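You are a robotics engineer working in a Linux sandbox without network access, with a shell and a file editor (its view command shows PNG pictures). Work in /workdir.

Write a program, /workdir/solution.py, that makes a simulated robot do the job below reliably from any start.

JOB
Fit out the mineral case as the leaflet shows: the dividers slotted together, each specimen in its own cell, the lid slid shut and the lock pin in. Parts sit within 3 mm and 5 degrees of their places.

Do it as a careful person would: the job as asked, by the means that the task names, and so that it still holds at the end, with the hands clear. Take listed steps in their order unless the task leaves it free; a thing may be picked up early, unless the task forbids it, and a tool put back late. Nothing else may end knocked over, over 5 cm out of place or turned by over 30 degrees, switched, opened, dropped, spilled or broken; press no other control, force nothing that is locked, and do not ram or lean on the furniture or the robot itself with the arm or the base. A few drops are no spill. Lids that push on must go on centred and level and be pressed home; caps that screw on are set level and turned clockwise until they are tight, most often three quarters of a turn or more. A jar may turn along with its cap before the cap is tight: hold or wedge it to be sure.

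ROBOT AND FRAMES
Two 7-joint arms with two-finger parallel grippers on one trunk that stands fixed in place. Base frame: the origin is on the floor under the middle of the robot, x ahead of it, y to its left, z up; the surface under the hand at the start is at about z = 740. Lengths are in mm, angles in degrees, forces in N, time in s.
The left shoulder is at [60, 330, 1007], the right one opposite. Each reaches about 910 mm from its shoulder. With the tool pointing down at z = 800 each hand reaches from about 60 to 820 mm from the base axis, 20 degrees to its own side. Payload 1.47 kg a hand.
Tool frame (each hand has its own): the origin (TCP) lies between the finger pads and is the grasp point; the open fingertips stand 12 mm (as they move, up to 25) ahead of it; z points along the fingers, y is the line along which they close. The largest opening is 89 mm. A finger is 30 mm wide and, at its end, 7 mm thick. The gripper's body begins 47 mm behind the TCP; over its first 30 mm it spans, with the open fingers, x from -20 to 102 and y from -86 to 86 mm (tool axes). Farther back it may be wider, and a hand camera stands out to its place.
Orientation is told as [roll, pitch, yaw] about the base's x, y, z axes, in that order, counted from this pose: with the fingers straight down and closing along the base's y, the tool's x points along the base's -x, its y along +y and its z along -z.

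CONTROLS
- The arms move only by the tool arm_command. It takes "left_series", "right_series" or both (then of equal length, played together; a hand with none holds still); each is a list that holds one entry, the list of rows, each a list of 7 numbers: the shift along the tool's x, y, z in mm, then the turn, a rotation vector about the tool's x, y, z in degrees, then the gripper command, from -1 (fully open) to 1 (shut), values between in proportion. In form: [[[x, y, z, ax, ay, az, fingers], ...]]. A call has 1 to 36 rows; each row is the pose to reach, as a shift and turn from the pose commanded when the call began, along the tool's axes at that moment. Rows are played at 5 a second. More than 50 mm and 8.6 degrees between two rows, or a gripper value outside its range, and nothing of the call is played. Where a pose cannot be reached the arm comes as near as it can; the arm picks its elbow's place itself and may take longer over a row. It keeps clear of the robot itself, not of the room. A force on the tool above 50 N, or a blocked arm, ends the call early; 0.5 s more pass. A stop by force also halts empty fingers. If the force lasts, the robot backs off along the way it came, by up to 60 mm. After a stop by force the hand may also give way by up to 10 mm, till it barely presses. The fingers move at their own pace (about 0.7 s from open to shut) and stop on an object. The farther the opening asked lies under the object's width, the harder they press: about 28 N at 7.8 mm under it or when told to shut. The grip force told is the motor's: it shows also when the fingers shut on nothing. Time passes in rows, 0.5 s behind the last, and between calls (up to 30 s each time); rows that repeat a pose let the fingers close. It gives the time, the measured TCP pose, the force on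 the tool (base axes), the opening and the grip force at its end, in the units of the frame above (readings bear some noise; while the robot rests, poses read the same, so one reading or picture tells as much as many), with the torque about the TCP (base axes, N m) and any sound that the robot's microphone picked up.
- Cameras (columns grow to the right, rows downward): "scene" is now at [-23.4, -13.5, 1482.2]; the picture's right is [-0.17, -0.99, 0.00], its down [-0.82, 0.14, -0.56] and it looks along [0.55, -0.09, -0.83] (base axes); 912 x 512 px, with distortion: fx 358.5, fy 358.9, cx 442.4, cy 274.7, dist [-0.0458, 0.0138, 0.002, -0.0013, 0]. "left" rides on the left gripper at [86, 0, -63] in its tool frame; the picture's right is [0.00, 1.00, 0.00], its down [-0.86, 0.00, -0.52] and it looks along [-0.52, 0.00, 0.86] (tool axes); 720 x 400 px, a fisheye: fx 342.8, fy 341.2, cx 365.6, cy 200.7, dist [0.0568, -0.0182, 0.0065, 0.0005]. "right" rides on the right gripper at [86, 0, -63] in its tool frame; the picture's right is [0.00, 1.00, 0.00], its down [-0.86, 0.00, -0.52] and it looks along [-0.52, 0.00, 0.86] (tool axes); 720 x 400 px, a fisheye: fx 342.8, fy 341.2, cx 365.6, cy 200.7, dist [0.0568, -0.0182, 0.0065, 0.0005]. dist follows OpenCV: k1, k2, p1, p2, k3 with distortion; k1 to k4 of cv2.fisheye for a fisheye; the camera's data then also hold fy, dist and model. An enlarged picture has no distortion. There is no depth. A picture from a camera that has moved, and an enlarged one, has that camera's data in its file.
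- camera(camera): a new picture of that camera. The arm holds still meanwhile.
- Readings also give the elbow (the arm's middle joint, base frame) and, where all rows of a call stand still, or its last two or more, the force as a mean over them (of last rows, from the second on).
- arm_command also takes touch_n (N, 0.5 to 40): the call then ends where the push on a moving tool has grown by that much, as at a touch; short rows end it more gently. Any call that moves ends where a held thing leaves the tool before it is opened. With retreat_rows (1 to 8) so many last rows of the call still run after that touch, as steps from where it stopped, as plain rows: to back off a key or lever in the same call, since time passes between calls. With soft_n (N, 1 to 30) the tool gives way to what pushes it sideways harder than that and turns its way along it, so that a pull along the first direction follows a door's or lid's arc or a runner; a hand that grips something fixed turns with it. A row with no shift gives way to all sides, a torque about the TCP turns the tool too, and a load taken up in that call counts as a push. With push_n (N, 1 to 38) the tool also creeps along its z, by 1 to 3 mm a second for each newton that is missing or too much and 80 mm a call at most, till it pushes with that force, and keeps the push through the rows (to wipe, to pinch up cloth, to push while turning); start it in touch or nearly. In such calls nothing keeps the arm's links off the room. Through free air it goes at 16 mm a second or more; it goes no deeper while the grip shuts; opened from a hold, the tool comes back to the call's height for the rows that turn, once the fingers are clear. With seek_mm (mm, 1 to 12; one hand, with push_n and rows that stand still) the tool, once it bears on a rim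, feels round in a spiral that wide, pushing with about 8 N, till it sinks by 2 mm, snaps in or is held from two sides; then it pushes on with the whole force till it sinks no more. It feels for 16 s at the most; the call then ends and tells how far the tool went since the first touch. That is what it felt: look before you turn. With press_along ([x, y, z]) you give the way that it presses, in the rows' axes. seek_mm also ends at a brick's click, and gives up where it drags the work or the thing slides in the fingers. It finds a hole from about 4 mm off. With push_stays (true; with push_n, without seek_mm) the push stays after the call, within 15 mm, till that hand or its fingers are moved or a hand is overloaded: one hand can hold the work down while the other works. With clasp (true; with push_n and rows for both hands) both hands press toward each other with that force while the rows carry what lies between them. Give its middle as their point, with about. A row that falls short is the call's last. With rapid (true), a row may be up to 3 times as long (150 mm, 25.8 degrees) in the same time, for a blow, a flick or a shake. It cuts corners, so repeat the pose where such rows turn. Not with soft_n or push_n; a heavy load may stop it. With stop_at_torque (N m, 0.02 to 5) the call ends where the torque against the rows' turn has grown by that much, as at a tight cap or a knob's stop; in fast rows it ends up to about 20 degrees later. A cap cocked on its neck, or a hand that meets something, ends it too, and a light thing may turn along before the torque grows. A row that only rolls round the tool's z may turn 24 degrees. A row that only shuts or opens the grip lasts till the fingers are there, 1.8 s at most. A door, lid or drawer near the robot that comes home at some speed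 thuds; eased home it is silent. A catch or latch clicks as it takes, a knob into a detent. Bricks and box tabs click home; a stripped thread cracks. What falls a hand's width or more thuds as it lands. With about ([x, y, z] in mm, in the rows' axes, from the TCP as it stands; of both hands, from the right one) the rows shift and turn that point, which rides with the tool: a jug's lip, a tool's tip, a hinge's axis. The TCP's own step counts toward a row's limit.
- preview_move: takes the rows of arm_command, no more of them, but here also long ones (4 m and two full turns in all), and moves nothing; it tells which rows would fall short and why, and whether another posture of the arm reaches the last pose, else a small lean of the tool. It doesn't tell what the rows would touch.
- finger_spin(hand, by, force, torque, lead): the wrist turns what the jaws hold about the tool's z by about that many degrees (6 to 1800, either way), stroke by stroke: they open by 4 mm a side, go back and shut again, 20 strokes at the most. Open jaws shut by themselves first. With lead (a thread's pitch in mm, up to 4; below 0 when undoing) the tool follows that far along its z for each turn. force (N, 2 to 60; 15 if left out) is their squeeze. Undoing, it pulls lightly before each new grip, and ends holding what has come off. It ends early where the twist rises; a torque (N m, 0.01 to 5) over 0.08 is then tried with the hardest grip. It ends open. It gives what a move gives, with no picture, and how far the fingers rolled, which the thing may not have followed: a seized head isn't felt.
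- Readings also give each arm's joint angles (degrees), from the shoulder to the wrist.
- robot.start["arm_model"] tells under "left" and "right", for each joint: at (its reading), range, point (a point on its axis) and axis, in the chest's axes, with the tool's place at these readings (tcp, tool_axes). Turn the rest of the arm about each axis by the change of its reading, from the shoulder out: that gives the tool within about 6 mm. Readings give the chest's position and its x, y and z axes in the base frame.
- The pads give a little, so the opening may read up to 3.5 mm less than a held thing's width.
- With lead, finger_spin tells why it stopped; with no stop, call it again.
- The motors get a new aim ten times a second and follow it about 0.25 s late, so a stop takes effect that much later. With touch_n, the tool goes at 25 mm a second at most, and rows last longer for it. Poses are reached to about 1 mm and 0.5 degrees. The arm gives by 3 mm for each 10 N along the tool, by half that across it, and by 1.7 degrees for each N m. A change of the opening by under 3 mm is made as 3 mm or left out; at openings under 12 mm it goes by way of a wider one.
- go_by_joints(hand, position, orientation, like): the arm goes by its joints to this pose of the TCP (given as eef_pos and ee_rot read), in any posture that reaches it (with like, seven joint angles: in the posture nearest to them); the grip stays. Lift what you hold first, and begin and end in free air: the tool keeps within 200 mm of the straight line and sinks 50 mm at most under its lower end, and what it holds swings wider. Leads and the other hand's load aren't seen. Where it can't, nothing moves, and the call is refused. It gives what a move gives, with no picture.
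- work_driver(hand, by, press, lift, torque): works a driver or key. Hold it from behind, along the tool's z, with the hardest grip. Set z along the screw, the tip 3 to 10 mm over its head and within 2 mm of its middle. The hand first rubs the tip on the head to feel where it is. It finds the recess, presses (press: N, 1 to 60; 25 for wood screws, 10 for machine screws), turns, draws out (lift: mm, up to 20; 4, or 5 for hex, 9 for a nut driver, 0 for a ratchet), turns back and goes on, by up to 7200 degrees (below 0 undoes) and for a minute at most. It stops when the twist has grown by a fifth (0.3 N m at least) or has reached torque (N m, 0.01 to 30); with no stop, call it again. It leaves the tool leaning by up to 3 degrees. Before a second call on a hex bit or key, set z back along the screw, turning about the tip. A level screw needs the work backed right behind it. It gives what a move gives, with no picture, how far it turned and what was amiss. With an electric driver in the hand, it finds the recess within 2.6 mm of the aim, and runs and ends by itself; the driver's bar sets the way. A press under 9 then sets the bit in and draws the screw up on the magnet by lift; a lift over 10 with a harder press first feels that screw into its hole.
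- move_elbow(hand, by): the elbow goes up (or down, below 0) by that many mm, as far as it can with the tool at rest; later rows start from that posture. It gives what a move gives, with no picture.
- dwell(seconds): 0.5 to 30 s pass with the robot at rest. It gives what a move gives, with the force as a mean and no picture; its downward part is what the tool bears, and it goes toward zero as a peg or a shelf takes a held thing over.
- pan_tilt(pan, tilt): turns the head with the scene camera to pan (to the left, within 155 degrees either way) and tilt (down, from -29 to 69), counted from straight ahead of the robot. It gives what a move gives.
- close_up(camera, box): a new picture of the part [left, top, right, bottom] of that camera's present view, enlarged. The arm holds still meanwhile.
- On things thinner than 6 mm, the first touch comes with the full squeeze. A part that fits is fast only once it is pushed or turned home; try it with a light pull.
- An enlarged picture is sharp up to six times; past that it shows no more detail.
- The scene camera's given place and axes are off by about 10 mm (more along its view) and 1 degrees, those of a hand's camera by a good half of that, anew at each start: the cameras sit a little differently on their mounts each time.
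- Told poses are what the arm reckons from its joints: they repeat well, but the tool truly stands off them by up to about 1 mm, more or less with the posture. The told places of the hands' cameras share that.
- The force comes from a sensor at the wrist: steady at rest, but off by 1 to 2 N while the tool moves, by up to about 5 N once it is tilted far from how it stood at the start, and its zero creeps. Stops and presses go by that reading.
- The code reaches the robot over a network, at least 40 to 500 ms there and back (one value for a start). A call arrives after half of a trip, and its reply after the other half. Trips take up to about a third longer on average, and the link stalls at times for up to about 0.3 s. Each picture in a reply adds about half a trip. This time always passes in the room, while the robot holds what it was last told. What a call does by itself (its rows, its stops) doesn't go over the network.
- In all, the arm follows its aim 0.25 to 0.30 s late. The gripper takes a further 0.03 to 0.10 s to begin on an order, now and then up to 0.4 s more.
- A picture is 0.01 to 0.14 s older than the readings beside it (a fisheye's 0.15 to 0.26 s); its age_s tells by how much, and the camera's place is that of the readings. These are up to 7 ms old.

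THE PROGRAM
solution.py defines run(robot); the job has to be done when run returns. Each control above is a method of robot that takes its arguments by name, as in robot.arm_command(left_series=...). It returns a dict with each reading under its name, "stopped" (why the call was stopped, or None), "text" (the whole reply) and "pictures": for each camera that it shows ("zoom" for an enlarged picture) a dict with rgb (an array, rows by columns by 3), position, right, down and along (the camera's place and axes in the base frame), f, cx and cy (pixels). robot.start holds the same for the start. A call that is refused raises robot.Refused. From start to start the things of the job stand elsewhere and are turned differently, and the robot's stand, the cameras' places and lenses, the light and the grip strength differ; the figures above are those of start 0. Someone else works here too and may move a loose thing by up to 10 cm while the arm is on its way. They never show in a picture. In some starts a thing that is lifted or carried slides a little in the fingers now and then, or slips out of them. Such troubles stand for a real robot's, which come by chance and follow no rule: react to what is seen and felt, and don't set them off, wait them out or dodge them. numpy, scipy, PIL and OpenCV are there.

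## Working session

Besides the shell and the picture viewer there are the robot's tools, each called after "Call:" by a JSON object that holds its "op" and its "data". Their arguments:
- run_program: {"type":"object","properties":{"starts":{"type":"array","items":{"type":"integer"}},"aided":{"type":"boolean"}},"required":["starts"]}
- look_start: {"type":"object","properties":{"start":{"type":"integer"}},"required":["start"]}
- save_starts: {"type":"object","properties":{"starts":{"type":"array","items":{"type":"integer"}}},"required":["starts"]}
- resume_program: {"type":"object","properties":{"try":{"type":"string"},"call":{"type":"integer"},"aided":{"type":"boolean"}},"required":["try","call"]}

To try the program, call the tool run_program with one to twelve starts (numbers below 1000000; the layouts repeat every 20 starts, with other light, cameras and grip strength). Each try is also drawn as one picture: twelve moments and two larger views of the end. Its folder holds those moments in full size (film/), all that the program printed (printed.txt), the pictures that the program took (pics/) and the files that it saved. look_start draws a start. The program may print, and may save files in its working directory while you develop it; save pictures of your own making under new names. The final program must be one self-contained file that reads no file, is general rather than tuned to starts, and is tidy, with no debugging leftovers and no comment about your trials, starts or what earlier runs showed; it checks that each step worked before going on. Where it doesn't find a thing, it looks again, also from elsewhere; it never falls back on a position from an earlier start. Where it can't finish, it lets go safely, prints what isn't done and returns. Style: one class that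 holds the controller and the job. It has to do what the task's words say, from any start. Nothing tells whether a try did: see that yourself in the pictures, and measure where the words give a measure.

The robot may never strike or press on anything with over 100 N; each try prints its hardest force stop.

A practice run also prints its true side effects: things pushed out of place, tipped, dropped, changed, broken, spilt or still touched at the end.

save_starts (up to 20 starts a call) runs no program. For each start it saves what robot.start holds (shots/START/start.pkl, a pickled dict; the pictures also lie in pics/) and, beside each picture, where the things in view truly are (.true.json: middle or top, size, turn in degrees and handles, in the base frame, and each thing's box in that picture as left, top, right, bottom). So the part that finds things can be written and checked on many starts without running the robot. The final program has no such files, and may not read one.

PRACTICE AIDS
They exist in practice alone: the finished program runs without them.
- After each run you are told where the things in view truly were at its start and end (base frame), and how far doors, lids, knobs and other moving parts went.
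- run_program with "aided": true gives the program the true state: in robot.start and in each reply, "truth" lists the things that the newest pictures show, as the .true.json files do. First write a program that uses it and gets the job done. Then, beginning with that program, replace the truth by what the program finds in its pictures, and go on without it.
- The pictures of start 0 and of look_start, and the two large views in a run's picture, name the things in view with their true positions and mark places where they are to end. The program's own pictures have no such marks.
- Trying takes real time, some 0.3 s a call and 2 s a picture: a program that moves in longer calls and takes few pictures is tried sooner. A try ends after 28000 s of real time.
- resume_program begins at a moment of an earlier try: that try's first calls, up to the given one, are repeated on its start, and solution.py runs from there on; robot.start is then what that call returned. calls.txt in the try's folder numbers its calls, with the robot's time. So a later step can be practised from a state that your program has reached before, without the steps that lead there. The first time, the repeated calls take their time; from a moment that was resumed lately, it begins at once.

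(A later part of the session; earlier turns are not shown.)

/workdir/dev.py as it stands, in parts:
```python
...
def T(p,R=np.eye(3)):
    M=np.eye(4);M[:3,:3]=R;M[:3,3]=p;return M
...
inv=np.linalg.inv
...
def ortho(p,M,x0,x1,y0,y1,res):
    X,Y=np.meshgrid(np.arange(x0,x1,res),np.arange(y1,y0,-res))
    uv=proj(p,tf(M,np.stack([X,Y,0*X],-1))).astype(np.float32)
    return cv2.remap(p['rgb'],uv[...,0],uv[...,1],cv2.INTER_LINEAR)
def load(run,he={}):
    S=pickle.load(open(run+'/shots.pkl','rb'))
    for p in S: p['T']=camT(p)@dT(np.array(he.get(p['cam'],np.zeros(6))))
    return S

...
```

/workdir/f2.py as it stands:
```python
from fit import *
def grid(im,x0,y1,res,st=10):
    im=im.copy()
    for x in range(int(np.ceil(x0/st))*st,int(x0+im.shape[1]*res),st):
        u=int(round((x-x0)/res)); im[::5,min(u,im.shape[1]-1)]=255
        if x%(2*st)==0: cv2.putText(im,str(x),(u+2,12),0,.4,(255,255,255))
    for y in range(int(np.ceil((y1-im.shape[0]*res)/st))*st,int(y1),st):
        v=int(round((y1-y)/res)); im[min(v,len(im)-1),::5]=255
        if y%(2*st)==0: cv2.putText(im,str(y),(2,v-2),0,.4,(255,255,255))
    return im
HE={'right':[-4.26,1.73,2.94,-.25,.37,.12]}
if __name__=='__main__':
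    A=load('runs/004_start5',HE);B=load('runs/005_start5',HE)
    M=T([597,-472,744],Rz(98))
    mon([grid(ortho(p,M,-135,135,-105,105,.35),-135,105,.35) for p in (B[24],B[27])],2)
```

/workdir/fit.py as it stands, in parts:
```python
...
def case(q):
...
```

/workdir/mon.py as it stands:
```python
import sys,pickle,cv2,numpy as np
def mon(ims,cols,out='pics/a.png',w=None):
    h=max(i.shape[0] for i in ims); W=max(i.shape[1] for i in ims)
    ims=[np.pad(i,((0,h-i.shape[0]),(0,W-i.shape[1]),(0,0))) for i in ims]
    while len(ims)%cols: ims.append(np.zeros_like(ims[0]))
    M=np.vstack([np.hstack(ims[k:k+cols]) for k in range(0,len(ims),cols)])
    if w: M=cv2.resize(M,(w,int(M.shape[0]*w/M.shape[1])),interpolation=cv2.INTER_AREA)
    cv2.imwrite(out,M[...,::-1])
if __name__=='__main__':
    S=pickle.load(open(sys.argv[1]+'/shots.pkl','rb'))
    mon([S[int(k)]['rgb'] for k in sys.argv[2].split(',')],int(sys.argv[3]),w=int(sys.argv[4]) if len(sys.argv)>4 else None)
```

View /workdir/pics/a.png

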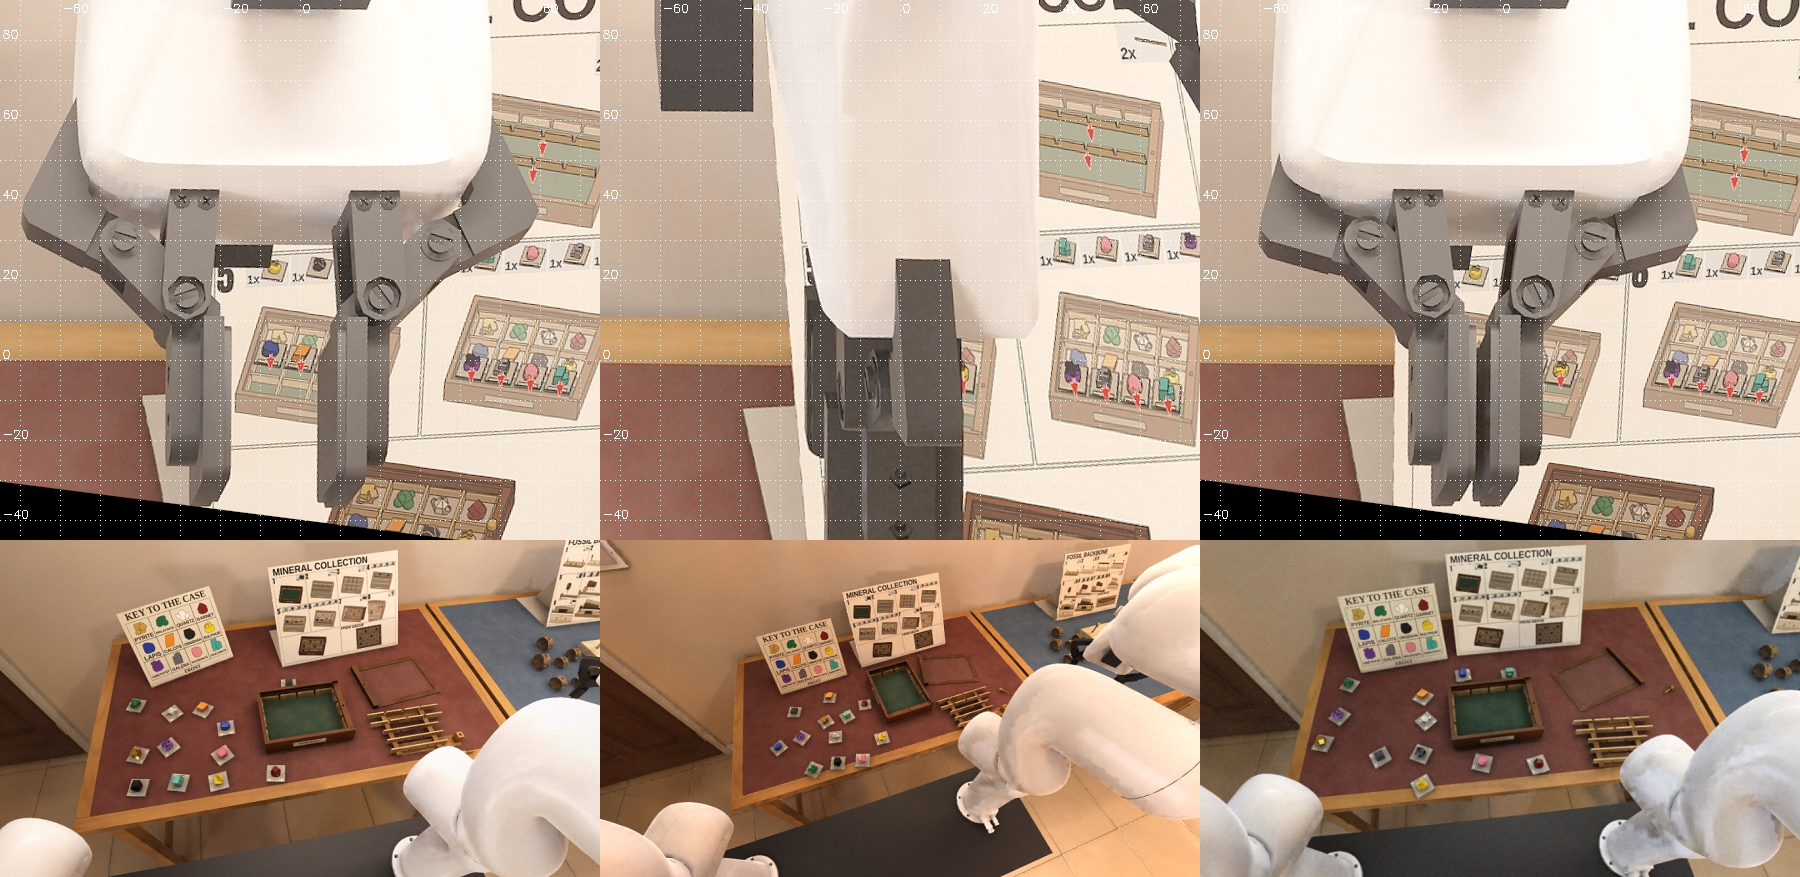

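```bash
cd /workdir
python3 - <<'E'
from f2 import *
ims=[]
for s in (5,12,15):
    S=load('runs/006_start%d'%s)
    for p in S:
        if p['tag']=='spec':
            a=p['obj'];im=ortho(p,T([*a['centre'][:2],744],Rz(a['yaw'])),-40,40,-40,40,.36).copy();cv2.putText(im,a['name'][:-9]+str(s),(2,12),0,.45,(255,255,255));ims.append(im)
mon(ims,8)
E
```

```text
(no output)
```

View /workdir/pics/a.png

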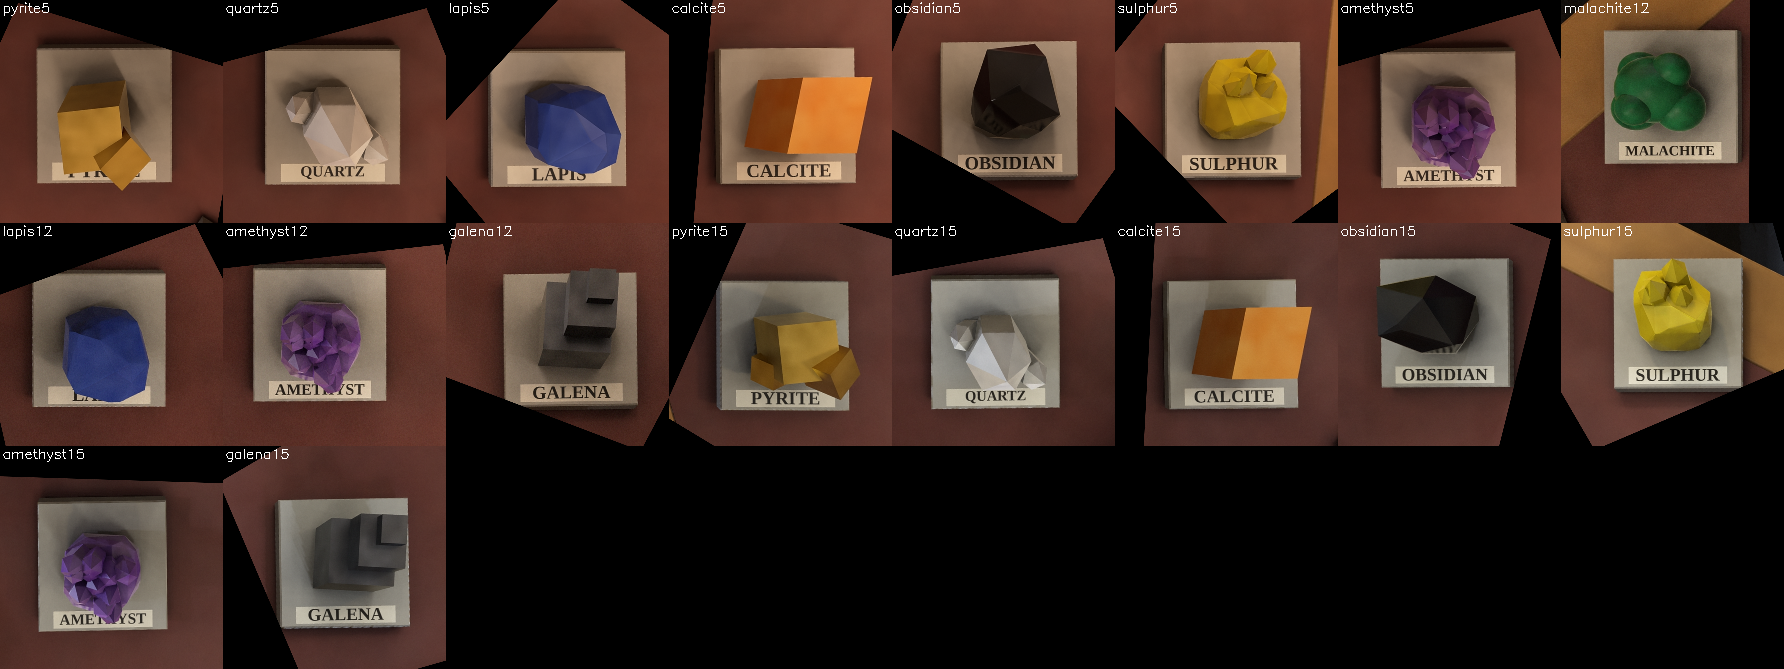

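```bash
cd /workdir; mkdir -p src
cat > build.sh <<'E'
#!/bin/bash
cd /workdir; cat src/[0-9]*.py > main.py; python3 -c "import main"
E
chmod +x build.sh
cat > src/00_head.py <<'E'
"""Fits out the mineral case: dividers, twelve specimens, sliding lid and lock pin.

Every part is found by fitting a model of its edges to the pictures. The hand cameras are
calibrated on the case, each part is looked at just before it is gripped and again in the
fingers, and each step is checked by touch or sight before the next one begins.

Poses are 4 x 4 matrices in mm, angles are in degrees. A part's frame has its origin on its
underside. The case's x points to the low wall that the lid enters over, its y to the back.
"""
from types import SimpleNamespace

import cv2
import numpy as np
from numpy.linalg import inv, norm
from scipy import fft, ndimage
from scipy.optimize import linear_sum_assignment
from scipy.spatial.transform import Rotation


def rot(axis, angle):
    matrix = np.eye(4)
    matrix[:3, :3] = Rotation.from_euler(axis, angle, degrees=True).as_matrix()
    return matrix


def shift(x, y, z):
    matrix = np.eye(4)
    matrix[:3, 3] = x, y, z
    return matrix


def nudge(step):
    """The pose for a shift and a rotation vector."""
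    matrix = shift(*step[:3])
    matrix[:3, :3] = Rotation.from_rotvec(step[3:6], degrees=True).as_matrix()
    return matrix


def step_of(pose):
    return np.r_[pose[:3, 3], Rotation.from_matrix(pose[:3, :3]).as_rotvec(degrees=True)]


def apply(pose, points):
    return np.asarray(points, float) @ pose[:3, :3].T + pose[:3, 3]


def wrap(angle):
    return (angle + 180.0) % 360.0 - 180.0


def yaw_of(pose):
    return np.degrees(np.arctan2(-pose[0, 1], pose[1, 1]))


def tilt_of(pose):
    return np.degrees(np.arccos(np.clip(abs(pose[2, 2]), 0.0, 1.0)))


def flat(x, y, z, yaw):
    return shift(x, y, z) @ rot("z", yaw)


def tool_at(x, y, z, yaw, lean=0.0):
    """The tool pointing down; a positive lean raises the camera's side."""
    return flat(x, y, z, yaw) @ rot("y", 180.0 + lean)


TABLE = 740.0
SHOULDER = {"left": np.array([60.0, 330.0, 1007.0]), "right": np.array([60.0, -330.0, 1007.0])}
CAMERA_MOUNT = shift(86.0, 0.0, -63.0) @ rot("xyz", [-31.1, 0.0, 90.0])
FULL_GAP = 88.8
FINGERTIP = ([0.0, 6.5, 22.0, 44.0, 66.0, 89.0], [24.1, 24.8, 25.2, 23.6, 19.7, 13.0])

FLOOR, LEDGE, RIM = 7.0, 41.0, 51.0
PITCH, GRID_X = 54.0, -3.5
HOLE_X, HANDLE_TOP = 114.5, 18.0
DIVIDER_LENGTH = {"long": 218.0, "short": 164.0}
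DIVIDER_HEIGHT = 20.0
DIVIDER_SEATS = [("long", flat(GRID_X, y * PITCH, FLOOR, 0.0)) for y in (0.5, -0.5)] + [
    ("short", flat(GRID_X + x * PITCH, 0.0, FLOOR, 90.0)) for x in (-1, 0, 1)]
KEY = [["pyrite", "malachite", "quartz", "garnet"],
       ["lapis", "calcite", "obsidian", "sulphur"],
       ["amethyst", "galena", "rhodonite", "amazonite"]]
CELLS = {name: shift(GRID_X + (column - 1.5) * PITCH, (1 - row) * PITCH, FLOOR)
         for row, names in enumerate(KEY) for column, name in enumerate(names)}

# How far a fit may move a pose: shifts along and turns about the part's own axes.
ON_TABLE = (10.0, 10.0, 0.0, 0.0, 0.0, 10.0)
FREE = (10.0, 10.0, 10.0, 10.0, 10.0, 10.0)


E
cat > src/10_init.py <<'E'
class MineralCaseJob:
    """The controller of both arms and the job that it does with them."""

    def __init__(self, robot):
        self.robot = robot
        self.reading = robot.start
        self.aim = {hand: self.told_pose(hand) for hand in SHOULDER}
        self.grip = {hand: self.gap(hand) for hand in SHOULDER}
        self.lens = dict(robot.start["pictures"])
        self.correction = {camera: np.zeros(7) for camera in ("scene", "left", "right")}
        self.models = {"lid": self.lid_model(), "specimen": self.specimen_model(),
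                       "long": self.divider_model("long"), "short": self.divider_model("short")}
        self.case = None
        self.seated = []
        self.filled = []

E
cat > src/20_motion.py <<'E'
    # ---------------------------------------------------------------- motion

    def told_pose(self, hand):
        return (shift(*self.reading[f"{hand}_eef_pos"]) @ rot("xyz", self.reading[f"{hand}_ee_rot"])
                @ rot("y", 180.0))

    def gap(self, hand):
        return self.reading[f"{hand}_finger_gap"]

    def force(self, hand):
        return np.array(self.reading.get(f"{hand}_mean force", self.reading[f"{hand}_force"]))

    @staticmethod
    def fingertip(gap):
        """How far the fingertips stand ahead of the TCP at this opening."""
        return float(np.interp(gap, *FINGERTIP))

    def play(self, hand, poses, gap=None, **options):
        """Sends the poses as rows. Tells whether all of them were reached."""
        if gap is not None:
            self.grip[hand] = gap
        fingers = float(np.clip(1.0 - 2.0 * self.grip[hand] / FULL_GAP, -1.0, 1.0))
        for first in range(0, len(poses), 36):
            batch = poses[first:first + 36]
            origin = inv(self.aim[hand])
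            rows = [[*map(float, step_of(origin @ pose)), fingers] for pose in batch]
            self.reading = self.robot.arm_command(**{f"{hand}_series": [rows]}, **options)
            miss = step_of(inv(batch[-1]) @ self.told_pose(hand))
            short = bool(self.reading["stopped"]) or "out of reach" in self.reading["text"]
            adrift = norm(miss[:3]) > 8.0 or norm(miss[3:]) > 4.0
            self.aim[hand] = self.told_pose(hand) if short or adrift or "push_n" in options else batch[-1]
            if short or (adrift and "push_n" not in options):
                return False
        return True

    @staticmethod
    def between(start, end, stride, turn=7.0):
        """Evenly spaced poses on the straight way from one pose to another."""
        way = step_of(inv(start) @ end)
        count = int(np.ceil(max(norm(way[:3]) / stride, norm(way[3:]) / turn, 1.0)))
        return [start @ nudge(way * k / count) for k in range(1, count + 1)]

    def move(self, hand, *goals, stride=30.0, turn=7.0, gap=None, **options):
        """Goes through the goals on straight lines."""
        poses = [self.aim[hand]]
        for goal in goals:
            poses += self.between(poses[-1], goal, stride, turn)
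        return self.play(hand, poses[1:], gap, **options)

    def set_gap(self, hand, gap):
        self.play(hand, [self.aim[hand]] * 3, gap)
        return self.gap(hand)

    def rest(self, seconds=0.5):
        self.reading = self.robot.dwell(seconds=seconds)

    @staticmethod
    def bearing(hand, pose):
        offset = pose[:2, 3] - SHOULDER[hand][:2]
        return np.degrees(np.arctan2(offset[1], offset[0]))

    def roll(self, hand, pose):
        """The last joint's angle with the elbow up; it cannot pass through 180."""
        return wrap(180.0 - yaw_of(pose) + self.bearing(hand, pose))

    def sweep(self, hand, start, end, stride):
        """Like between, but the tool turns the way round that the last joint allows."""
        turn = (self.bearing(hand, end) - self.roll(hand, end)
                - self.bearing(hand, start) + self.roll(hand, start))
        unturned = rot("z", -turn)[:3, :3] @ end[:3, :3]
        lean = Rotation.from_matrix(unturned @ start[:3, :3].T).as_rotvec(degrees=True)
        way = end[:3, 3] - start[:3, 3]
        count = int(np.ceil(max(norm(way) / stride, (abs(turn) + norm(lean)) / 8.0, 1.0)))
        poses = []
        for part in np.arange(1, count + 1) / count:
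            pose = rot("z", turn * part) @ nudge(np.r_[0, 0, 0, lean * part]) @ start
            pose[:3, 3] = start[:3, 3] + way * part
            poses.append(pose)
        return poses

    def go_by_joints(self, hand, pose, like):
        angles = Rotation.from_matrix((pose @ rot("y", 180.0))[:3, :3]).as_euler("xyz", degrees=True)
        self.reading = self.robot.go_by_joints(hand=hand, position=pose[:3, 3].tolist(),
                                               orientation=angles.tolist(), like=list(like))
        self.aim[hand] = self.told_pose(hand)

E
cat > src/30_camera.py <<'E'
    # ---------------------------------------------------------------- cameras

    def view_of(self, camera, picture):
        axes = np.array([picture["right"], picture["down"], picture["along"]], float).T
        told = shift(*picture["position"])
        told[:3, :3] = Rotation.from_matrix(axes).as_matrix()
        rgb = np.asarray(picture["rgb"], np.float32)
        view = SimpleNamespace(
            camera=camera, told=told, rgb=rgb, tone=cv2.GaussianBlur(np.sqrt(rgb + 4.0), (0, 0), 0.9),
            focal=np.array([picture["f"], picture.get("fy", picture["f"])]),
            centre=np.array([picture["cx"], picture["cy"]]),
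            model=picture.get("model"), dist=picture.get("dist"), tool=None, gap=None)
        if camera != "scene":
            view.tool, view.gap = told @ inv(CAMERA_MOUNT), self.gap(camera)
        return view

    def look(self, camera, points=None, margin=12.0):
        """A new picture; with points, a close-up that holds them."""
        if points is None:
            picture = self.robot.camera(camera=camera)["pictures"][camera]
        else:
            whole = self.view_of(camera, self.lens[camera])
            if camera != "scene":
                whole.told = self.aim[camera] @ CAMERA_MOUNT
            pixels = self.project(whole, points)
            size = np.array(whole.rgb.shape[1::-1], float) - 1.0
            low = np.clip(pixels.min(0) - margin, 0.0, size - 60.0)
            high = np.clip(pixels.max(0) + margin, low + 60.0, size)
            picture = self.robot.close_up(camera=camera, box=[*map(float, low), *map(float, high)])
            picture = picture["pictures"]["zoom"]
        view = self.view_of(camera, picture)
        if camera != "scene" and norm(self.force(camera)) < 4.0:
            self.aim[camera] = view.tool
        return view

    def eye(self, view, correction=None):
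        correction = self.correction[view.camera] if correction is None else correction
        return view.told @ nudge(correction)

    def project(self, view, points, correction=None):
        correction = self.correction[view.camera] if correction is None else correction
        x, y, z = np.moveaxis(apply(inv(self.eye(view, correction)), points), -1, 0)
        if view.model == "fisheye":
            radius = np.hypot(x, y) + 1e-9
            angle = np.arctan2(radius, z)
            scale = angle * np.polyval([*view.dist[::-1], 1.0], angle ** 2) / radius
            x, y = x * scale, y * scale
        else:
            z = np.maximum(z, 1e-3)
            x, y = x / z, y / z
            if view.model:
                k1, k2, p1, p2, k3 = view.dist
                r2 = x * x + y * y
                scale = np.polyval([k3, k2, k1, 1.0], r2)
                x, y = (x * scale + 2 * p1 * x * y + p2 * (r2 + 2 * x * x),
                        y * scale + 2 * p2 * x * y + p1 * (r2 + 2 * y * y))
        return np.stack([x, y], -1) * view.focal * (1.0 + correction[6] / 100.0) + view.centre

    def sample(self, view, points, image=None):
        """The picture's values at a 2-d array of points, and which of them it shows."""
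        pixels = self.project(view, points).astype(np.float32)
        image = view.rgb if image is None else image
        values = cv2.remap(image, pixels[..., 0], pixels[..., 1], cv2.INTER_LINEAR,
                           borderMode=cv2.BORDER_REPLICATE)
        return values, self.shows(view, points, pixels)

    def shows(self, view, points, pixels, border=3.0):
        size = np.array(view.rgb.shape[1::-1])
        shown = ((pixels > border) & (pixels < size - 1 - border)).all(-1)
        if view.tool is not None:
            to_tool = inv(view.tool)
            shown[shown] = ~self.hidden(apply(to_tool, points[shown]), apply(to_tool, self.eye(view)[:3, 3]),
                                        self.finger_boxes(view.gap), -1.0)
        return shown

    def finger_boxes(self, gap):
        tip, half = self.fingertip(gap), gap / 2.0
        boxes = [(-20, 20, -55, 55, -120, -47)]
        for side in (-1, 1):
            boxes += [(-15, 15, side * half, side * (half + 12), tip - 42, tip),
                      (-15, 15, side * (half + 3), side * (half + 50), -60, tip - 42)]
        return boxes

    @staticmethod
    def hidden(points, eye, boxes, shrink=0.5):
        """Which points have one of the boxes between them and the eye."""
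        blocked = np.zeros(len(points), bool)
        rate = 1.0 / (eye - points + 1e-9)
        for box in np.array(boxes, float).reshape(-1, 3, 2):
            first, second = (box.min(1) + shrink - points) * rate, (box.max(1) - shrink - points) * rate
            enter, leave = np.minimum(first, second).max(1), np.maximum(first, second).min(1)
            blocked |= (leave > np.maximum(enter, 0.0)) & (enter < 1.0)
        return blocked

    @staticmethod
    def lattice(pose, xs, ys, z=0.0):
        x, y = np.meshgrid(xs, ys)
        return apply(pose, np.stack([x, y, np.full_like(x, z, float)], -1))

E
cat > src/40_models.py <<'E'
    # ---------------------------------------------------------------- edge models of the parts

    @staticmethod
    def edge_model(edges, boxes, channel=None):
        """Samples edges (start, end, spacing). With a colour channel, the part is taken to be
        the brighter side in it, which lies to the left of each edge as seen from above."""
        points, along, index = [], [], []
        for number, (start, end, spacing) in enumerate(edges):
            start, way = np.array(start, float), np.subtract(end, start)
            count = max(1, round(norm(way) / spacing))
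            points.append(start + np.outer((np.arange(count) + 0.5) / count, way))
            along.append(np.tile(way / norm(way), (count, 1)))
            index += [number] * count
        return SimpleNamespace(points=np.vstack(points), along=np.vstack(along), index=np.array(index),
                               edges=edges, boxes=boxes, channel=channel)

    @staticmethod
    def rectangle(x0, x1, y0, y1, z, spacing, inset=0.0):
        return [((x0 + inset, y0, z), (x1 - inset, y0, z), spacing),
                ((x1, y0 + inset, z), (x1, y1 - inset, z), spacing),
                ((x1 - inset, y1, z), (x0 + inset, y1, z), spacing),
                ((x0, y1 - inset, z), (x0, y0 + inset, z), spacing)]

    def case_model(self, lid_on=False):
        """The case with what has been put into it so far."""
        top = FLOOR + DIVIDER_HEIGHT
        edges = [((-122.5, -89, RIM), (-122.5, 89, RIM), 5), ((-113.5, -80, RIM), (-113.5, 80, RIM), 5)]
        boxes = [(-122.5, -113.5, -92, 92, 0, RIM), (106.5, 122.5, -92, 92, 0, LEDGE)]
        for side in (-1, 1):
            edges += [((-120, side * 92, RIM), (120, side * 92, RIM), 5),
                      ((-111, side * 83, RIM), (102, side * 83, RIM), 5)]
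            boxes += [(-122.5, 122.5, side * 83, side * 92, 0, LEDGE), (-122.5, 122.5, side * 87, side * 92, 0, RIM),
                      (-122.5, 105, side * 83, side * 92, 46, RIM)]
        if lid_on:
            return self.edge_model(edges, boxes + [(106.5, 122.5, -86, 86, LEDGE, LEDGE + HANDLE_TOP)])
        edges += [((x, -80, LEDGE), (x, 80, LEDGE), 4) for x in (106.5, 122.5)]
        edges += self.rectangle(HOLE_X - 2.8, HOLE_X + 2.8, -2.8, 2.8, LEDGE, 1.2, 1.0)
        for name, cell in CELLS.items():
            x, y = cell[:2, 3]
            if name in self.filled:
                boxes += [(x - 25, x + 25, y - 25, y + 25, 0, FLOOR + 4), (x - 14, x + 14, y - 12, y + 16, 0, 35)]
            for turn in (0, 90, 180, 270):
                side = flat(x, y, 0.0, turn)
                beyond = apply(side, (PITCH, 0, 0))
                if abs(beyond[0] - GRID_X) > 100 or abs(beyond[1]) > 80:
                    edges += [(apply(side, (out, -19, z)), apply(side, (out, 19, z)), 5)
                              for out, z in ((25, FLOOR), (29, top))]
                    boxes.append(apply(side, [(25, -25, 0), (29, 25, top - 4)]).T.ravel())
        for kind, seat in (DIVIDER_SEATS[k] for k in self.seated):
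            half = DIVIDER_LENGTH[kind] / 2.0
            for middle in np.arange(28.0 - half, half, PITCH):
                edges += [(apply(seat, (middle - 20, y, DIVIDER_HEIGHT)), apply(seat, (middle + 20, y, DIVIDER_HEIGHT)), 8)
                          for y in (-2, 2)]
            boxes.append(apply(seat, [(-half, -2, 0), (half, 2, DIVIDER_HEIGHT)]).T.ravel())
        return self.edge_model(edges, boxes)

    def lid_model(self):
        edges = [((-117, -80, 3), (-117, 80, 3), 5), ((-99.7, -67, 4), (-99.7, 67, 4), 5)]
        edges += self.rectangle(106.5, 122.5, -86, 86, HANDLE_TOP, 3, 2)
        edges += self.rectangle(HOLE_X - 2.6, HOLE_X + 2.6, -2.6, 2.6, HANDLE_TOP, 0.4, 2.0)
        for side in (-1, 1):
            edges += [((-98, side * y, 4), (104, side * y, 4), 5) for y in (69.3, 86)]
        return self.edge_model(edges, [(106.5, 122.5, -86, 86, 0, HANDLE_TOP)])

    def divider_model(self, kind):
        half, top = DIVIDER_LENGTH[kind] / 2.0, DIVIDER_HEIGHT
        stops = [-half, -58, -50, -4, 4, 50, 58, half] if kind == "long" else [-half, half]
        edges = []
        for start, end in zip(stops[::2], stops[1::2]):
            edges += [((start + 1, -2, top), (end - 1, -2, top), 3), ((end - 1, 2, top), (start + 1, 2, top), 3)]
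            for x, side in ((start, -1), (end, 1)):
                edges.append(((x, -0.8 * side, top), (x, 0.8 * side, top), 0.2 if abs(x) == half else 0.5))
        return self.edge_model(edges, [(-half, half, -2, 2, 0, top)], channel=1)

    def specimen_model(self):
        return self.edge_model(self.rectangle(-23.5, 23.5, -23.5, 23.5, 4.0, 1.5, 1.5),
                               [(-12, 12, -12, 12, 4, 26)], channel=2)

E
cat > src/50_fit.py <<'E'
    # ---------------------------------------------------------------- fitting models to pictures

    def match_edges(self, view, model, pose, reach):
        """For each model point in sight, the likeliest edge within reach (mm) across it."""
        eye = self.eye(view)[:3, 3]
        world = apply(pose, model.points)
        pixels = self.project(view, world)
        keep = self.shows(view, world, pixels, 6.0) & ~self.hidden(model.points, apply(inv(pose), eye), model.boxes)
        if keep.sum() < 4:
            return None
        world, pixels = world[keep], pixels[keep]
        tangent = self.project(view, apply(pose, model.points[keep] + 0.5 * model.along[keep])) - pixels
        tangent /= norm(tangent, axis=1)[:, None] + 1e-9
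        normal = np.c_[tangent[:, 1], -tangent[:, 0]]
        scale = view.focal[0] / norm(world - eye, axis=1)
        span = reach * scale.mean() + 1.5
        offsets = np.arange(-np.ceil(span) - 1.0, np.ceil(span) + 1.1, 0.5)
        profile = 0.0
        for along in np.linspace(-1.0, 1.0, 3) * np.clip(0.6 * scale.mean(), 1.0, 3.0):
            at = (pixels[:, None] + offsets[:, None] * normal[:, None] + along * tangent[:, None]).astype(np.float32)
            profile = profile + cv2.remap(view.tone, at[..., 0], at[..., 1], cv2.INTER_CUBIC,
                                          borderMode=cv2.BORDER_REPLICATE) / 3.0
        change, offsets = profile[:, 2:] - profile[:, :-2], offsets[1:-1]
        strength = norm(change, axis=-1)
        peaks = (strength[:, 1:-1] >= strength[:, 2:]) & (strength[:, 1:-1] > strength[:, :-2])
        if model.channel is not None:
            peaks &= change[:, 1:-1, model.channel] > 0.0
        merit = peaks * strength[:, 1:-1] * np.exp(-0.5 * (offsets[1:-1] / (0.7 * span)) ** 2)
        rows, best = np.arange(len(merit)), merit.argmax(1) + 1
        before, at_peak, after = (strength[rows, best + k] for k in (-1, 0, 1))
        offset = offsets[best] + 0.25 * np.clip((before - after) / np.minimum(before - 2 * at_peak + after, -1e-6), -2, 2)
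        found = peaks.any(1) & (at_peak > max(0.15, 2.0 * np.percentile(strength, 25)))
        return SimpleNamespace(view=view, points=model.points[keep], index=model.index[keep], normal=normal,
                               pixels=pixels + normal * offset[:, None], scale=scale, found=found)

    def misses(self, match, pose, correction=None):
        """The distances in mm from the model's edges to the matched ones."""
        off = self.project(match.view, apply(pose, match.points), correction) - match.pixels
        return (off * match.normal).sum(1) / match.scale

    @staticmethod
    def solve(residuals, values, spread, weight, tolerance):
        """Robust Gauss-Newton steps; spread says how far each value is expected to be from zero."""
        spread = np.asarray(spread, float)
        free = np.flatnonzero(spread)
        values, error = values.copy(), residuals(values)
        slopes = np.stack([(residuals(values + 0.01 * np.eye(len(values))[k]) - error) / 0.01 for k in free], 1)
        stiffness = (0.3 / spread[free]) ** 2
        for _ in range(8):
            weighted = slopes.T * weight / (1.0 + (error / tolerance) ** 2)
            step = np.linalg.solve(weighted @ slopes + np.diag(stiffness), -weighted @ error - stiffness * values[free])
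            values[free] += step
            error = error + slopes @ step
        return values

    def track(self, model, pose, views, spread=ON_TABLE, reach=3.0, pivot=(0.0, 0.0, 0.0)):
        """Pulls a pose onto the pictures' edges. Its score is the share of points that then agree."""
        def moved(values):
            return pose @ shift(*pivot) @ nudge(values) @ shift(*np.negative(pivot))

        values = np.zeros(6)
        for distance in (reach, 0.7 * reach, 0.5 * reach, 1.0, 0.7):
            matches = [match for view in views if (match := self.match_edges(view, model, moved(values), distance))]
            if not matches:
                return SimpleNamespace(pose=pose, score=0.0, seen=0, agree=np.zeros(0, bool), index=np.zeros(0, int))
            found = np.concatenate([match.found for match in matches])
            values = self.solve(lambda trial: np.concatenate([self.misses(match, moved(trial)) for match in matches]),
                                values, spread, found, 0.25 * distance)
        agree = np.concatenate([match.found & (abs(self.misses(match, moved(values))) < 0.3 + 0.5 / match.scale)
                                for match in matches])
        return SimpleNamespace(pose=moved(values), score=agree.mean(), seen=len(agree), agree=agree,
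                               index=np.concatenate([match.index for match in matches]))

    def edge_field(self, views, points, cell, channel):
        """Edge directions on a lattice as complex numbers: of the gradient if a channel is given,
        else at twice its angle, which leaves out which side is the brighter."""
        total, count = 0.0, 0.0
        for view in views:
            blur = 0.4 * cell * view.focal[0] / norm(points.mean((0, 1)) - view.told[:3, 3])
            tone, shown = self.sample(view, points, cv2.GaussianBlur(view.tone, (0, 0), max(blur, 0.3)))
            slope = (cv2.Sobel(tone, cv2.CV_32F, 1, 0) + 1j * cv2.Sobel(tone, cv2.CV_32F, 0, 1)) / 8.0
            if channel is None:
                field = (slope ** 2).sum(-1)
                field /= abs(field) + 0.06
            else:
                field = slope[..., channel] / (abs(slope[..., channel]) + 0.35)
            total, count = total + field * shown, count + shown
        return (total / np.maximum(count, 1)).astype(np.complex64)

    def search(self, model, views, frame, span, yaws, cell, count=1, apart=6.0):
        """The poses in the frame's xy plane, within span of its origin, where the model's level
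        edges correlate best with the pictures; the best comes first."""
        level = abs(model.along[:, 2]) < 0.1
        spots = model.points[level, 0] + 1j * model.points[level, 1]
        across = 1j * (model.along[level, 0] + 1j * model.along[level, 1])
        heights = np.round(model.points[level, 2] / 2.0)
        extent = np.broadcast_to(span, 2)
        size = [fft.next_fast_len(int(2 * (half + abs(spots).max()) / cell) + 4) for half in extent]
        xs, ys = ((np.arange(n) - n // 2) * cell for n in size)
        layers = [(chosen, fft.fft2(self.edge_field(
            views, self.lattice(frame, xs, ys, model.points[level, 2][chosen].mean()), cell, model.channel)))
            for chosen in (heights == height for height in np.unique(heights))]
        inside = (abs(xs) <= extent[0]) & (abs(ys) <= extent[1])[:, None]
        power = 2 if model.channel is None else 1
        candidates = []
        for yaw in yaws:
            turn, spectrum = np.exp(1j * np.radians(yaw)), 0.0
            for chosen, field in layers:
                at = spots[chosen] * turn / cell
                template = np.zeros(field.shape, np.complex64)
                np.add.at(template, (np.round(at.imag).astype(int), np.round(at.real).astype(int)),
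                          (across[chosen] * turn) ** power)
                spectrum = spectrum + field * fft.fft2(template).conj()
            score = np.where(inside, fft.ifft2(spectrum).real / len(spots), -1.0).astype(np.float32)
            rows, columns = np.nonzero(inside & (score >= cv2.dilate(score, np.ones((5, 5), np.uint8))))
            best = np.argsort(-score[rows, columns])[:count]
            candidates += [(score[r, c], xs[c] + 1j * ys[r], turn) for r, c in zip(rows[best], columns[best])]
        kept = []
        for score, place, turn in sorted(candidates, key=lambda candidate: -candidate[0]):
            if all(abs(place - other) + abs(turn - other_turn) * abs(spots).max() > apart for _, other, other_turn in kept):
                kept.append((score, place, turn))
                if len(kept) == count:
                    break
        return [SimpleNamespace(pose=frame @ flat(place.real, place.imag, 0.0, np.angle(turn, deg=True)), match=score)
                for score, place, turn in kept]

    def find(self, model, views, frame, span, yaws, cell, tries=4, spread=ON_TABLE):
        """The best fit that tracking makes of the search's best candidates."""
        fits = [self.track(model, candidate.pose, views, spread, reach=2.5 * max(cell, 1.0))
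                for candidate in self.search(model, views, frame, span, yaws, cell, tries)]
        return max(fits, key=lambda fit: fit.score * np.sqrt(fit.seen))

    def adjust_camera(self, camera, model, pose, sightings, pose_spread, camera_spread):
        """Corrects a camera's mount and focal length, and the model's pose, so that all views agree.
        A sighting is a view with the pose at which the model fits that view alone."""
        values = np.r_[np.zeros(6), self.correction[camera]]
        matches = [self.match_edges(view, model, own, 0.8) for view, own in sightings]
        for tolerance in (8.0, 2.0, 0.6, 0.3, 0.3):
            values = self.solve(
                lambda trial: np.concatenate([self.misses(match, pose @ nudge(trial), trial[6:]) for match in matches]),
                values, np.r_[pose_spread, camera_spread], np.concatenate([match.found for match in matches]), tolerance)
        self.correction[camera] = values[6:]
        return pose @ nudge(values)

E
./build.sh
cat > off.py <<'E'
import sys,time,pickle; sys.path.insert(0,'/workdir')
from main import *
from mon import mon
def job_for(start):
    return MineralCaseJob(SimpleNamespace(start=pickle.load(open(f'/workdir/shots/{start%20}/start.pkl','rb'))))
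def views_of(J,run):
    V=[]
    for p in pickle.load(open(run+'/shots.pkl','rb')):
        v=J.view_of(p['cam'],p); v.tag=p.get('tag'); v.truth=p.get('truth'); v.obj=p.get('obj'); v.gap=p.get('gap'); V.append(v)
    return V
def ps(P): return '(%.1f %.1f %.1f | yaw %.2f tilt %.1f)'%(*P[:3,3],yaw_of(P),tilt_of(P))
def draw(J,v,items,im=None):
    im=v.rgb.astype(np.uint8).copy() if im is None else im
    for m,P in items:
        W=apply(P,m.points);uv=J.project(v,W);ok=J.shows(v,W,uv)&~J.hidden(m.points,apply(inv(P),J.eye(v)[:3,3]),m.boxes)
        for u in uv[ok]: cv2.circle(im,tuple((u*8).round().astype(int).tolist()),7,(0,255,255),-1,cv2.LINE_AA,3)
    return im
E
cat > t1.py <<'E'
from off import *
for s in (5,12,15):
    J=job_for(s);V=views_of(J,f'runs/006_start{s}');print('start',s,V[0].truth[0]['centre'],V[0].truth[0]['yaw'])
    sv=[v for v in V if v.tag=='survey'];m=J.case_model();t=time.time()
    C=J.search(m,sv,flat(520,-150,TABLE,0),(250,300),np.arange(0,360,2),2.5,6);print('search',time.time()-t)
    for c in C:
        f=J.track(m,c.pose,sv,(10,10,10,1,1,10),5);print('  ',ps(c.pose),round(c.match,2),ps(f.pose),round(f.score,2),f.seen)
    P=J.find(m,sv,flat(*C[0].pose[:3,3],yaw_of(C[0].pose)),20,[a+b for a in(0,180) for b in(-2,0,2)],1.5,4,(10,10,10,1,1,10)).pose;P=flat(*P[:2,3],TABLE,yaw_of(P));sg=[]
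    for v in V:
        if v.tag=='case':
            t=time.time();f=J.find(m,[v],P,35,np.arange(-4,4.1,1),1.5,4,(10,10,10,1,1,10));print(ps(f.pose),round(f.score,2),f.seen,round(time.time()-t,1));sg.append((v,f.pose))
    P=J.adjust_camera('right',m,P,sg,(30,30,0,0,0,5),(6,6,6,1,1,1,1));print(ps(P),J.correction['right'].round(2))
    for v,_ in sg:
        f=J.track(m,P,[v]);print('   ',step_of(inv(P)@f.pose).round(2),round(f.score,2))
E
python3 t1.py
```

```text
start 5 [495.0, -158.0, 765.0] -90.0
search 1.3623766899108887
   (480.0 -150.0 740.0 | yaw -90.00 tilt 0.0) 0.75 (485.5 -152.1 732.9 | yaw -90.45 tilt 0.5) 0.94 999
   (480.0 -145.0 740.0 | yaw 90.00 tilt 0.0) 0.67 (486.1 -147.1 732.1 | yaw 90.65 tilt 1.7) 0.56 956
   (475.0 -150.0 740.0 | yaw -88.00 tilt 0.0) 0.66 (481.0 -150.9 736.5 | yaw -89.81 tilt 1.9) 0.78 978
   (475.0 -147.5 740.0 | yaw 92.00 tilt 0.0) 0.63 (483.9 -150.5 728.8 | yaw 89.89 tilt 3.1) 0.49 1022
   (462.5 -150.0 740.0 | yaw -90.00 tilt 0.0) 0.62 (465.8 -152.0 732.9 | yaw -90.51 tilt 0.7) 0.66 1037
   (480.0 -135.0 740.0 | yaw 88.00 tilt 0.0) 0.61 (483.5 -135.9 735.7 | yaw 89.67 tilt 0.8) 0.59 1010
(492.2 -163.2 741.9 | yaw -89.91 tilt 0.4) 0.89 542 0.3
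(499.2 -160.6 742.1 | yaw -90.03 tilt 0.4) 0.94 498 0.3
(497.0 -153.6 742.2 | yaw -89.99 tilt 0.6) 0.86 566 0.3
(499.8 -157.1 742.1 | yaw -89.92 tilt 0.4) 0.93 508 0.3
(496.2 -163.3 742.0 | yaw -89.97 tilt 0.4) 0.88 512 0.3
(494.6 -158.4 740.0 | yaw -90.37 tilt 0.0) [-3.25  2.12  3.48 -0.18  0.11  0.54  0.3 ]
    [ 0.05 -0.07  0.    0.    0.    0.06] 0.86
    [-0.09 -0.22  0.    0.    0.   -0.08] 0.94
    [-0.02 -0.    0.    0.    0.   -0.01] 0.86
    [0.07 0.1  0.   0.   0.   0.06] 0.91
    [-0.01  0.14  0.    0.    0.   -0.01] 0.89
start 12 [542.0, -240.0, 765.0] -177.0
search 1.3076870441436768
   (560.0 -242.5 740.0 | yaw -178.00 tilt 0.0) 0.82 (561.8 -244.8 738.3 | yaw -177.07 tilt 0.6) 0.97 985
   (570.0 -242.5 740.0 | yaw 2.00 tilt 0.0) 0.74 (570.7 -244.8 737.3 | yaw 2.75 tilt 0.7) 0.78 958
   (560.0 -240.0 740.0 | yaw 180.00 tilt 0.0) 0.73 (556.1 -240.1 744.6 | yaw -178.70 tilt 2.8) 0.6 973
   (567.5 -242.5 740.0 | yaw 4.00 tilt 0.0) 0.71 (570.7 -244.8 737.3 | yaw 2.75 tilt 0.7) 0.78 958
   (557.5 -240.0 740.0 | yaw -174.00 tilt 0.0) 0.68 (560.3 -242.3 739.9 | yaw -176.23 tilt 0.6) 0.65 978
   (557.5 -242.5 740.0 | yaw 4.00 tilt 0.0) 0.67 (562.1 -244.7 738.5 | yaw 2.95 tilt 0.7) 0.75 958
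(540.3 -239.5 740.6 | yaw -178.12 tilt 0.4) 0.95 501 0.3
(542.3 -242.2 740.3 | yaw -178.16 tilt 0.4) 0.91 542 0.3
(544.7 -240.5 740.4 | yaw -178.16 tilt 0.4) 0.97 497 0.3
(543.8 -241.9 740.2 | yaw -178.18 tilt 0.3) 0.86 514 0.3
(541.1 -241.3 740.5 | yaw -178.14 tilt 0.4) 0.89 520 0.3
(542.6 -240.0 740.0 | yaw -177.75 tilt 0.0) [-1.74  0.14  0.13  0.14 -0.03 -0.5   0.06]
    [ 0.09 -0.16  0.    0.    0.    0.04] 0.96
    [-0.18  0.    0.    0.    0.   -0.01] 0.89
    [ 0.07  0.    0.    0.    0.   -0.  ] 0.97
    [ 0.05  0.11  0.    0.    0.   -0.01] 0.85
    [-0.12  0.03  0.    0.    0.   -0.01] 0.86
start 15 [455.0, -66.0, 765.0] -88.0
search 1.343395471572876
   (450.0 -72.5 740.0 | yaw -88.00 tilt 0.0) 0.77 (454.2 -72.8 733.8 | yaw -88.83 tilt 0.1) 0.88 1002
   (450.0 -70.0 740.0 | yaw 92.00 tilt 0.0) 0.67 (458.0 -71.1 728.6 | yaw 91.38 tilt 0.6) 0.78 997
   (450.0 -65.0 740.0 | yaw 90.00 tilt 0.0) 0.66 (454.3 -65.8 733.5 | yaw 91.22 tilt 0.1) 0.65 1040
   (445.0 -72.5 740.0 | yaw -86.00 tilt 0.0) 0.65 (451.6 -72.7 734.0 | yaw -88.04 tilt 3.7) 0.56 995
   (450.0 -57.5 740.0 | yaw 90.00 tilt 0.0) 0.62 (457.1 -55.5 729.4 | yaw 91.26 tilt 0.5) 0.67 1063
   (447.5 -70.0 740.0 | yaw -92.00 tilt 0.0) 0.62 (454.2 -72.8 733.8 | yaw -88.83 tilt 0.1) 0.88 1002
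(450.3 -71.7 742.3 | yaw -87.72 tilt 0.5) 0.97 542 0.3
(460.2 -69.0 742.6 | yaw -87.83 tilt 0.3) 0.99 500 0.4
(457.9 -59.2 742.5 | yaw -87.74 tilt 0.2) 0.92 566 0.4
(461.2 -62.9 742.5 | yaw -87.69 tilt 0.2) 0.9 504 0.3
(456.1 -72.4 742.3 | yaw -87.72 tilt 0.4) 0.91 508 0.3
(454.1 -65.2 740.0 | yaw -88.25 tilt 0.0) [-2.2   5.14  5.85  0.23 -0.39  0.37 -0.14]
    [ 0.18  0.03  0.    0.    0.   -0.  ] 0.96
    [-0.07 -0.18  0.    0.    0.   -0.08] 0.99
    [ 0.21  0.04  0.    0.    0.   -0.01] 0.92
    [-0.18  0.08  0.    0.    0.    0.06] 0.9
    [ 0.03 -0.06  0.    0.    0.    0.02] 0.89
```

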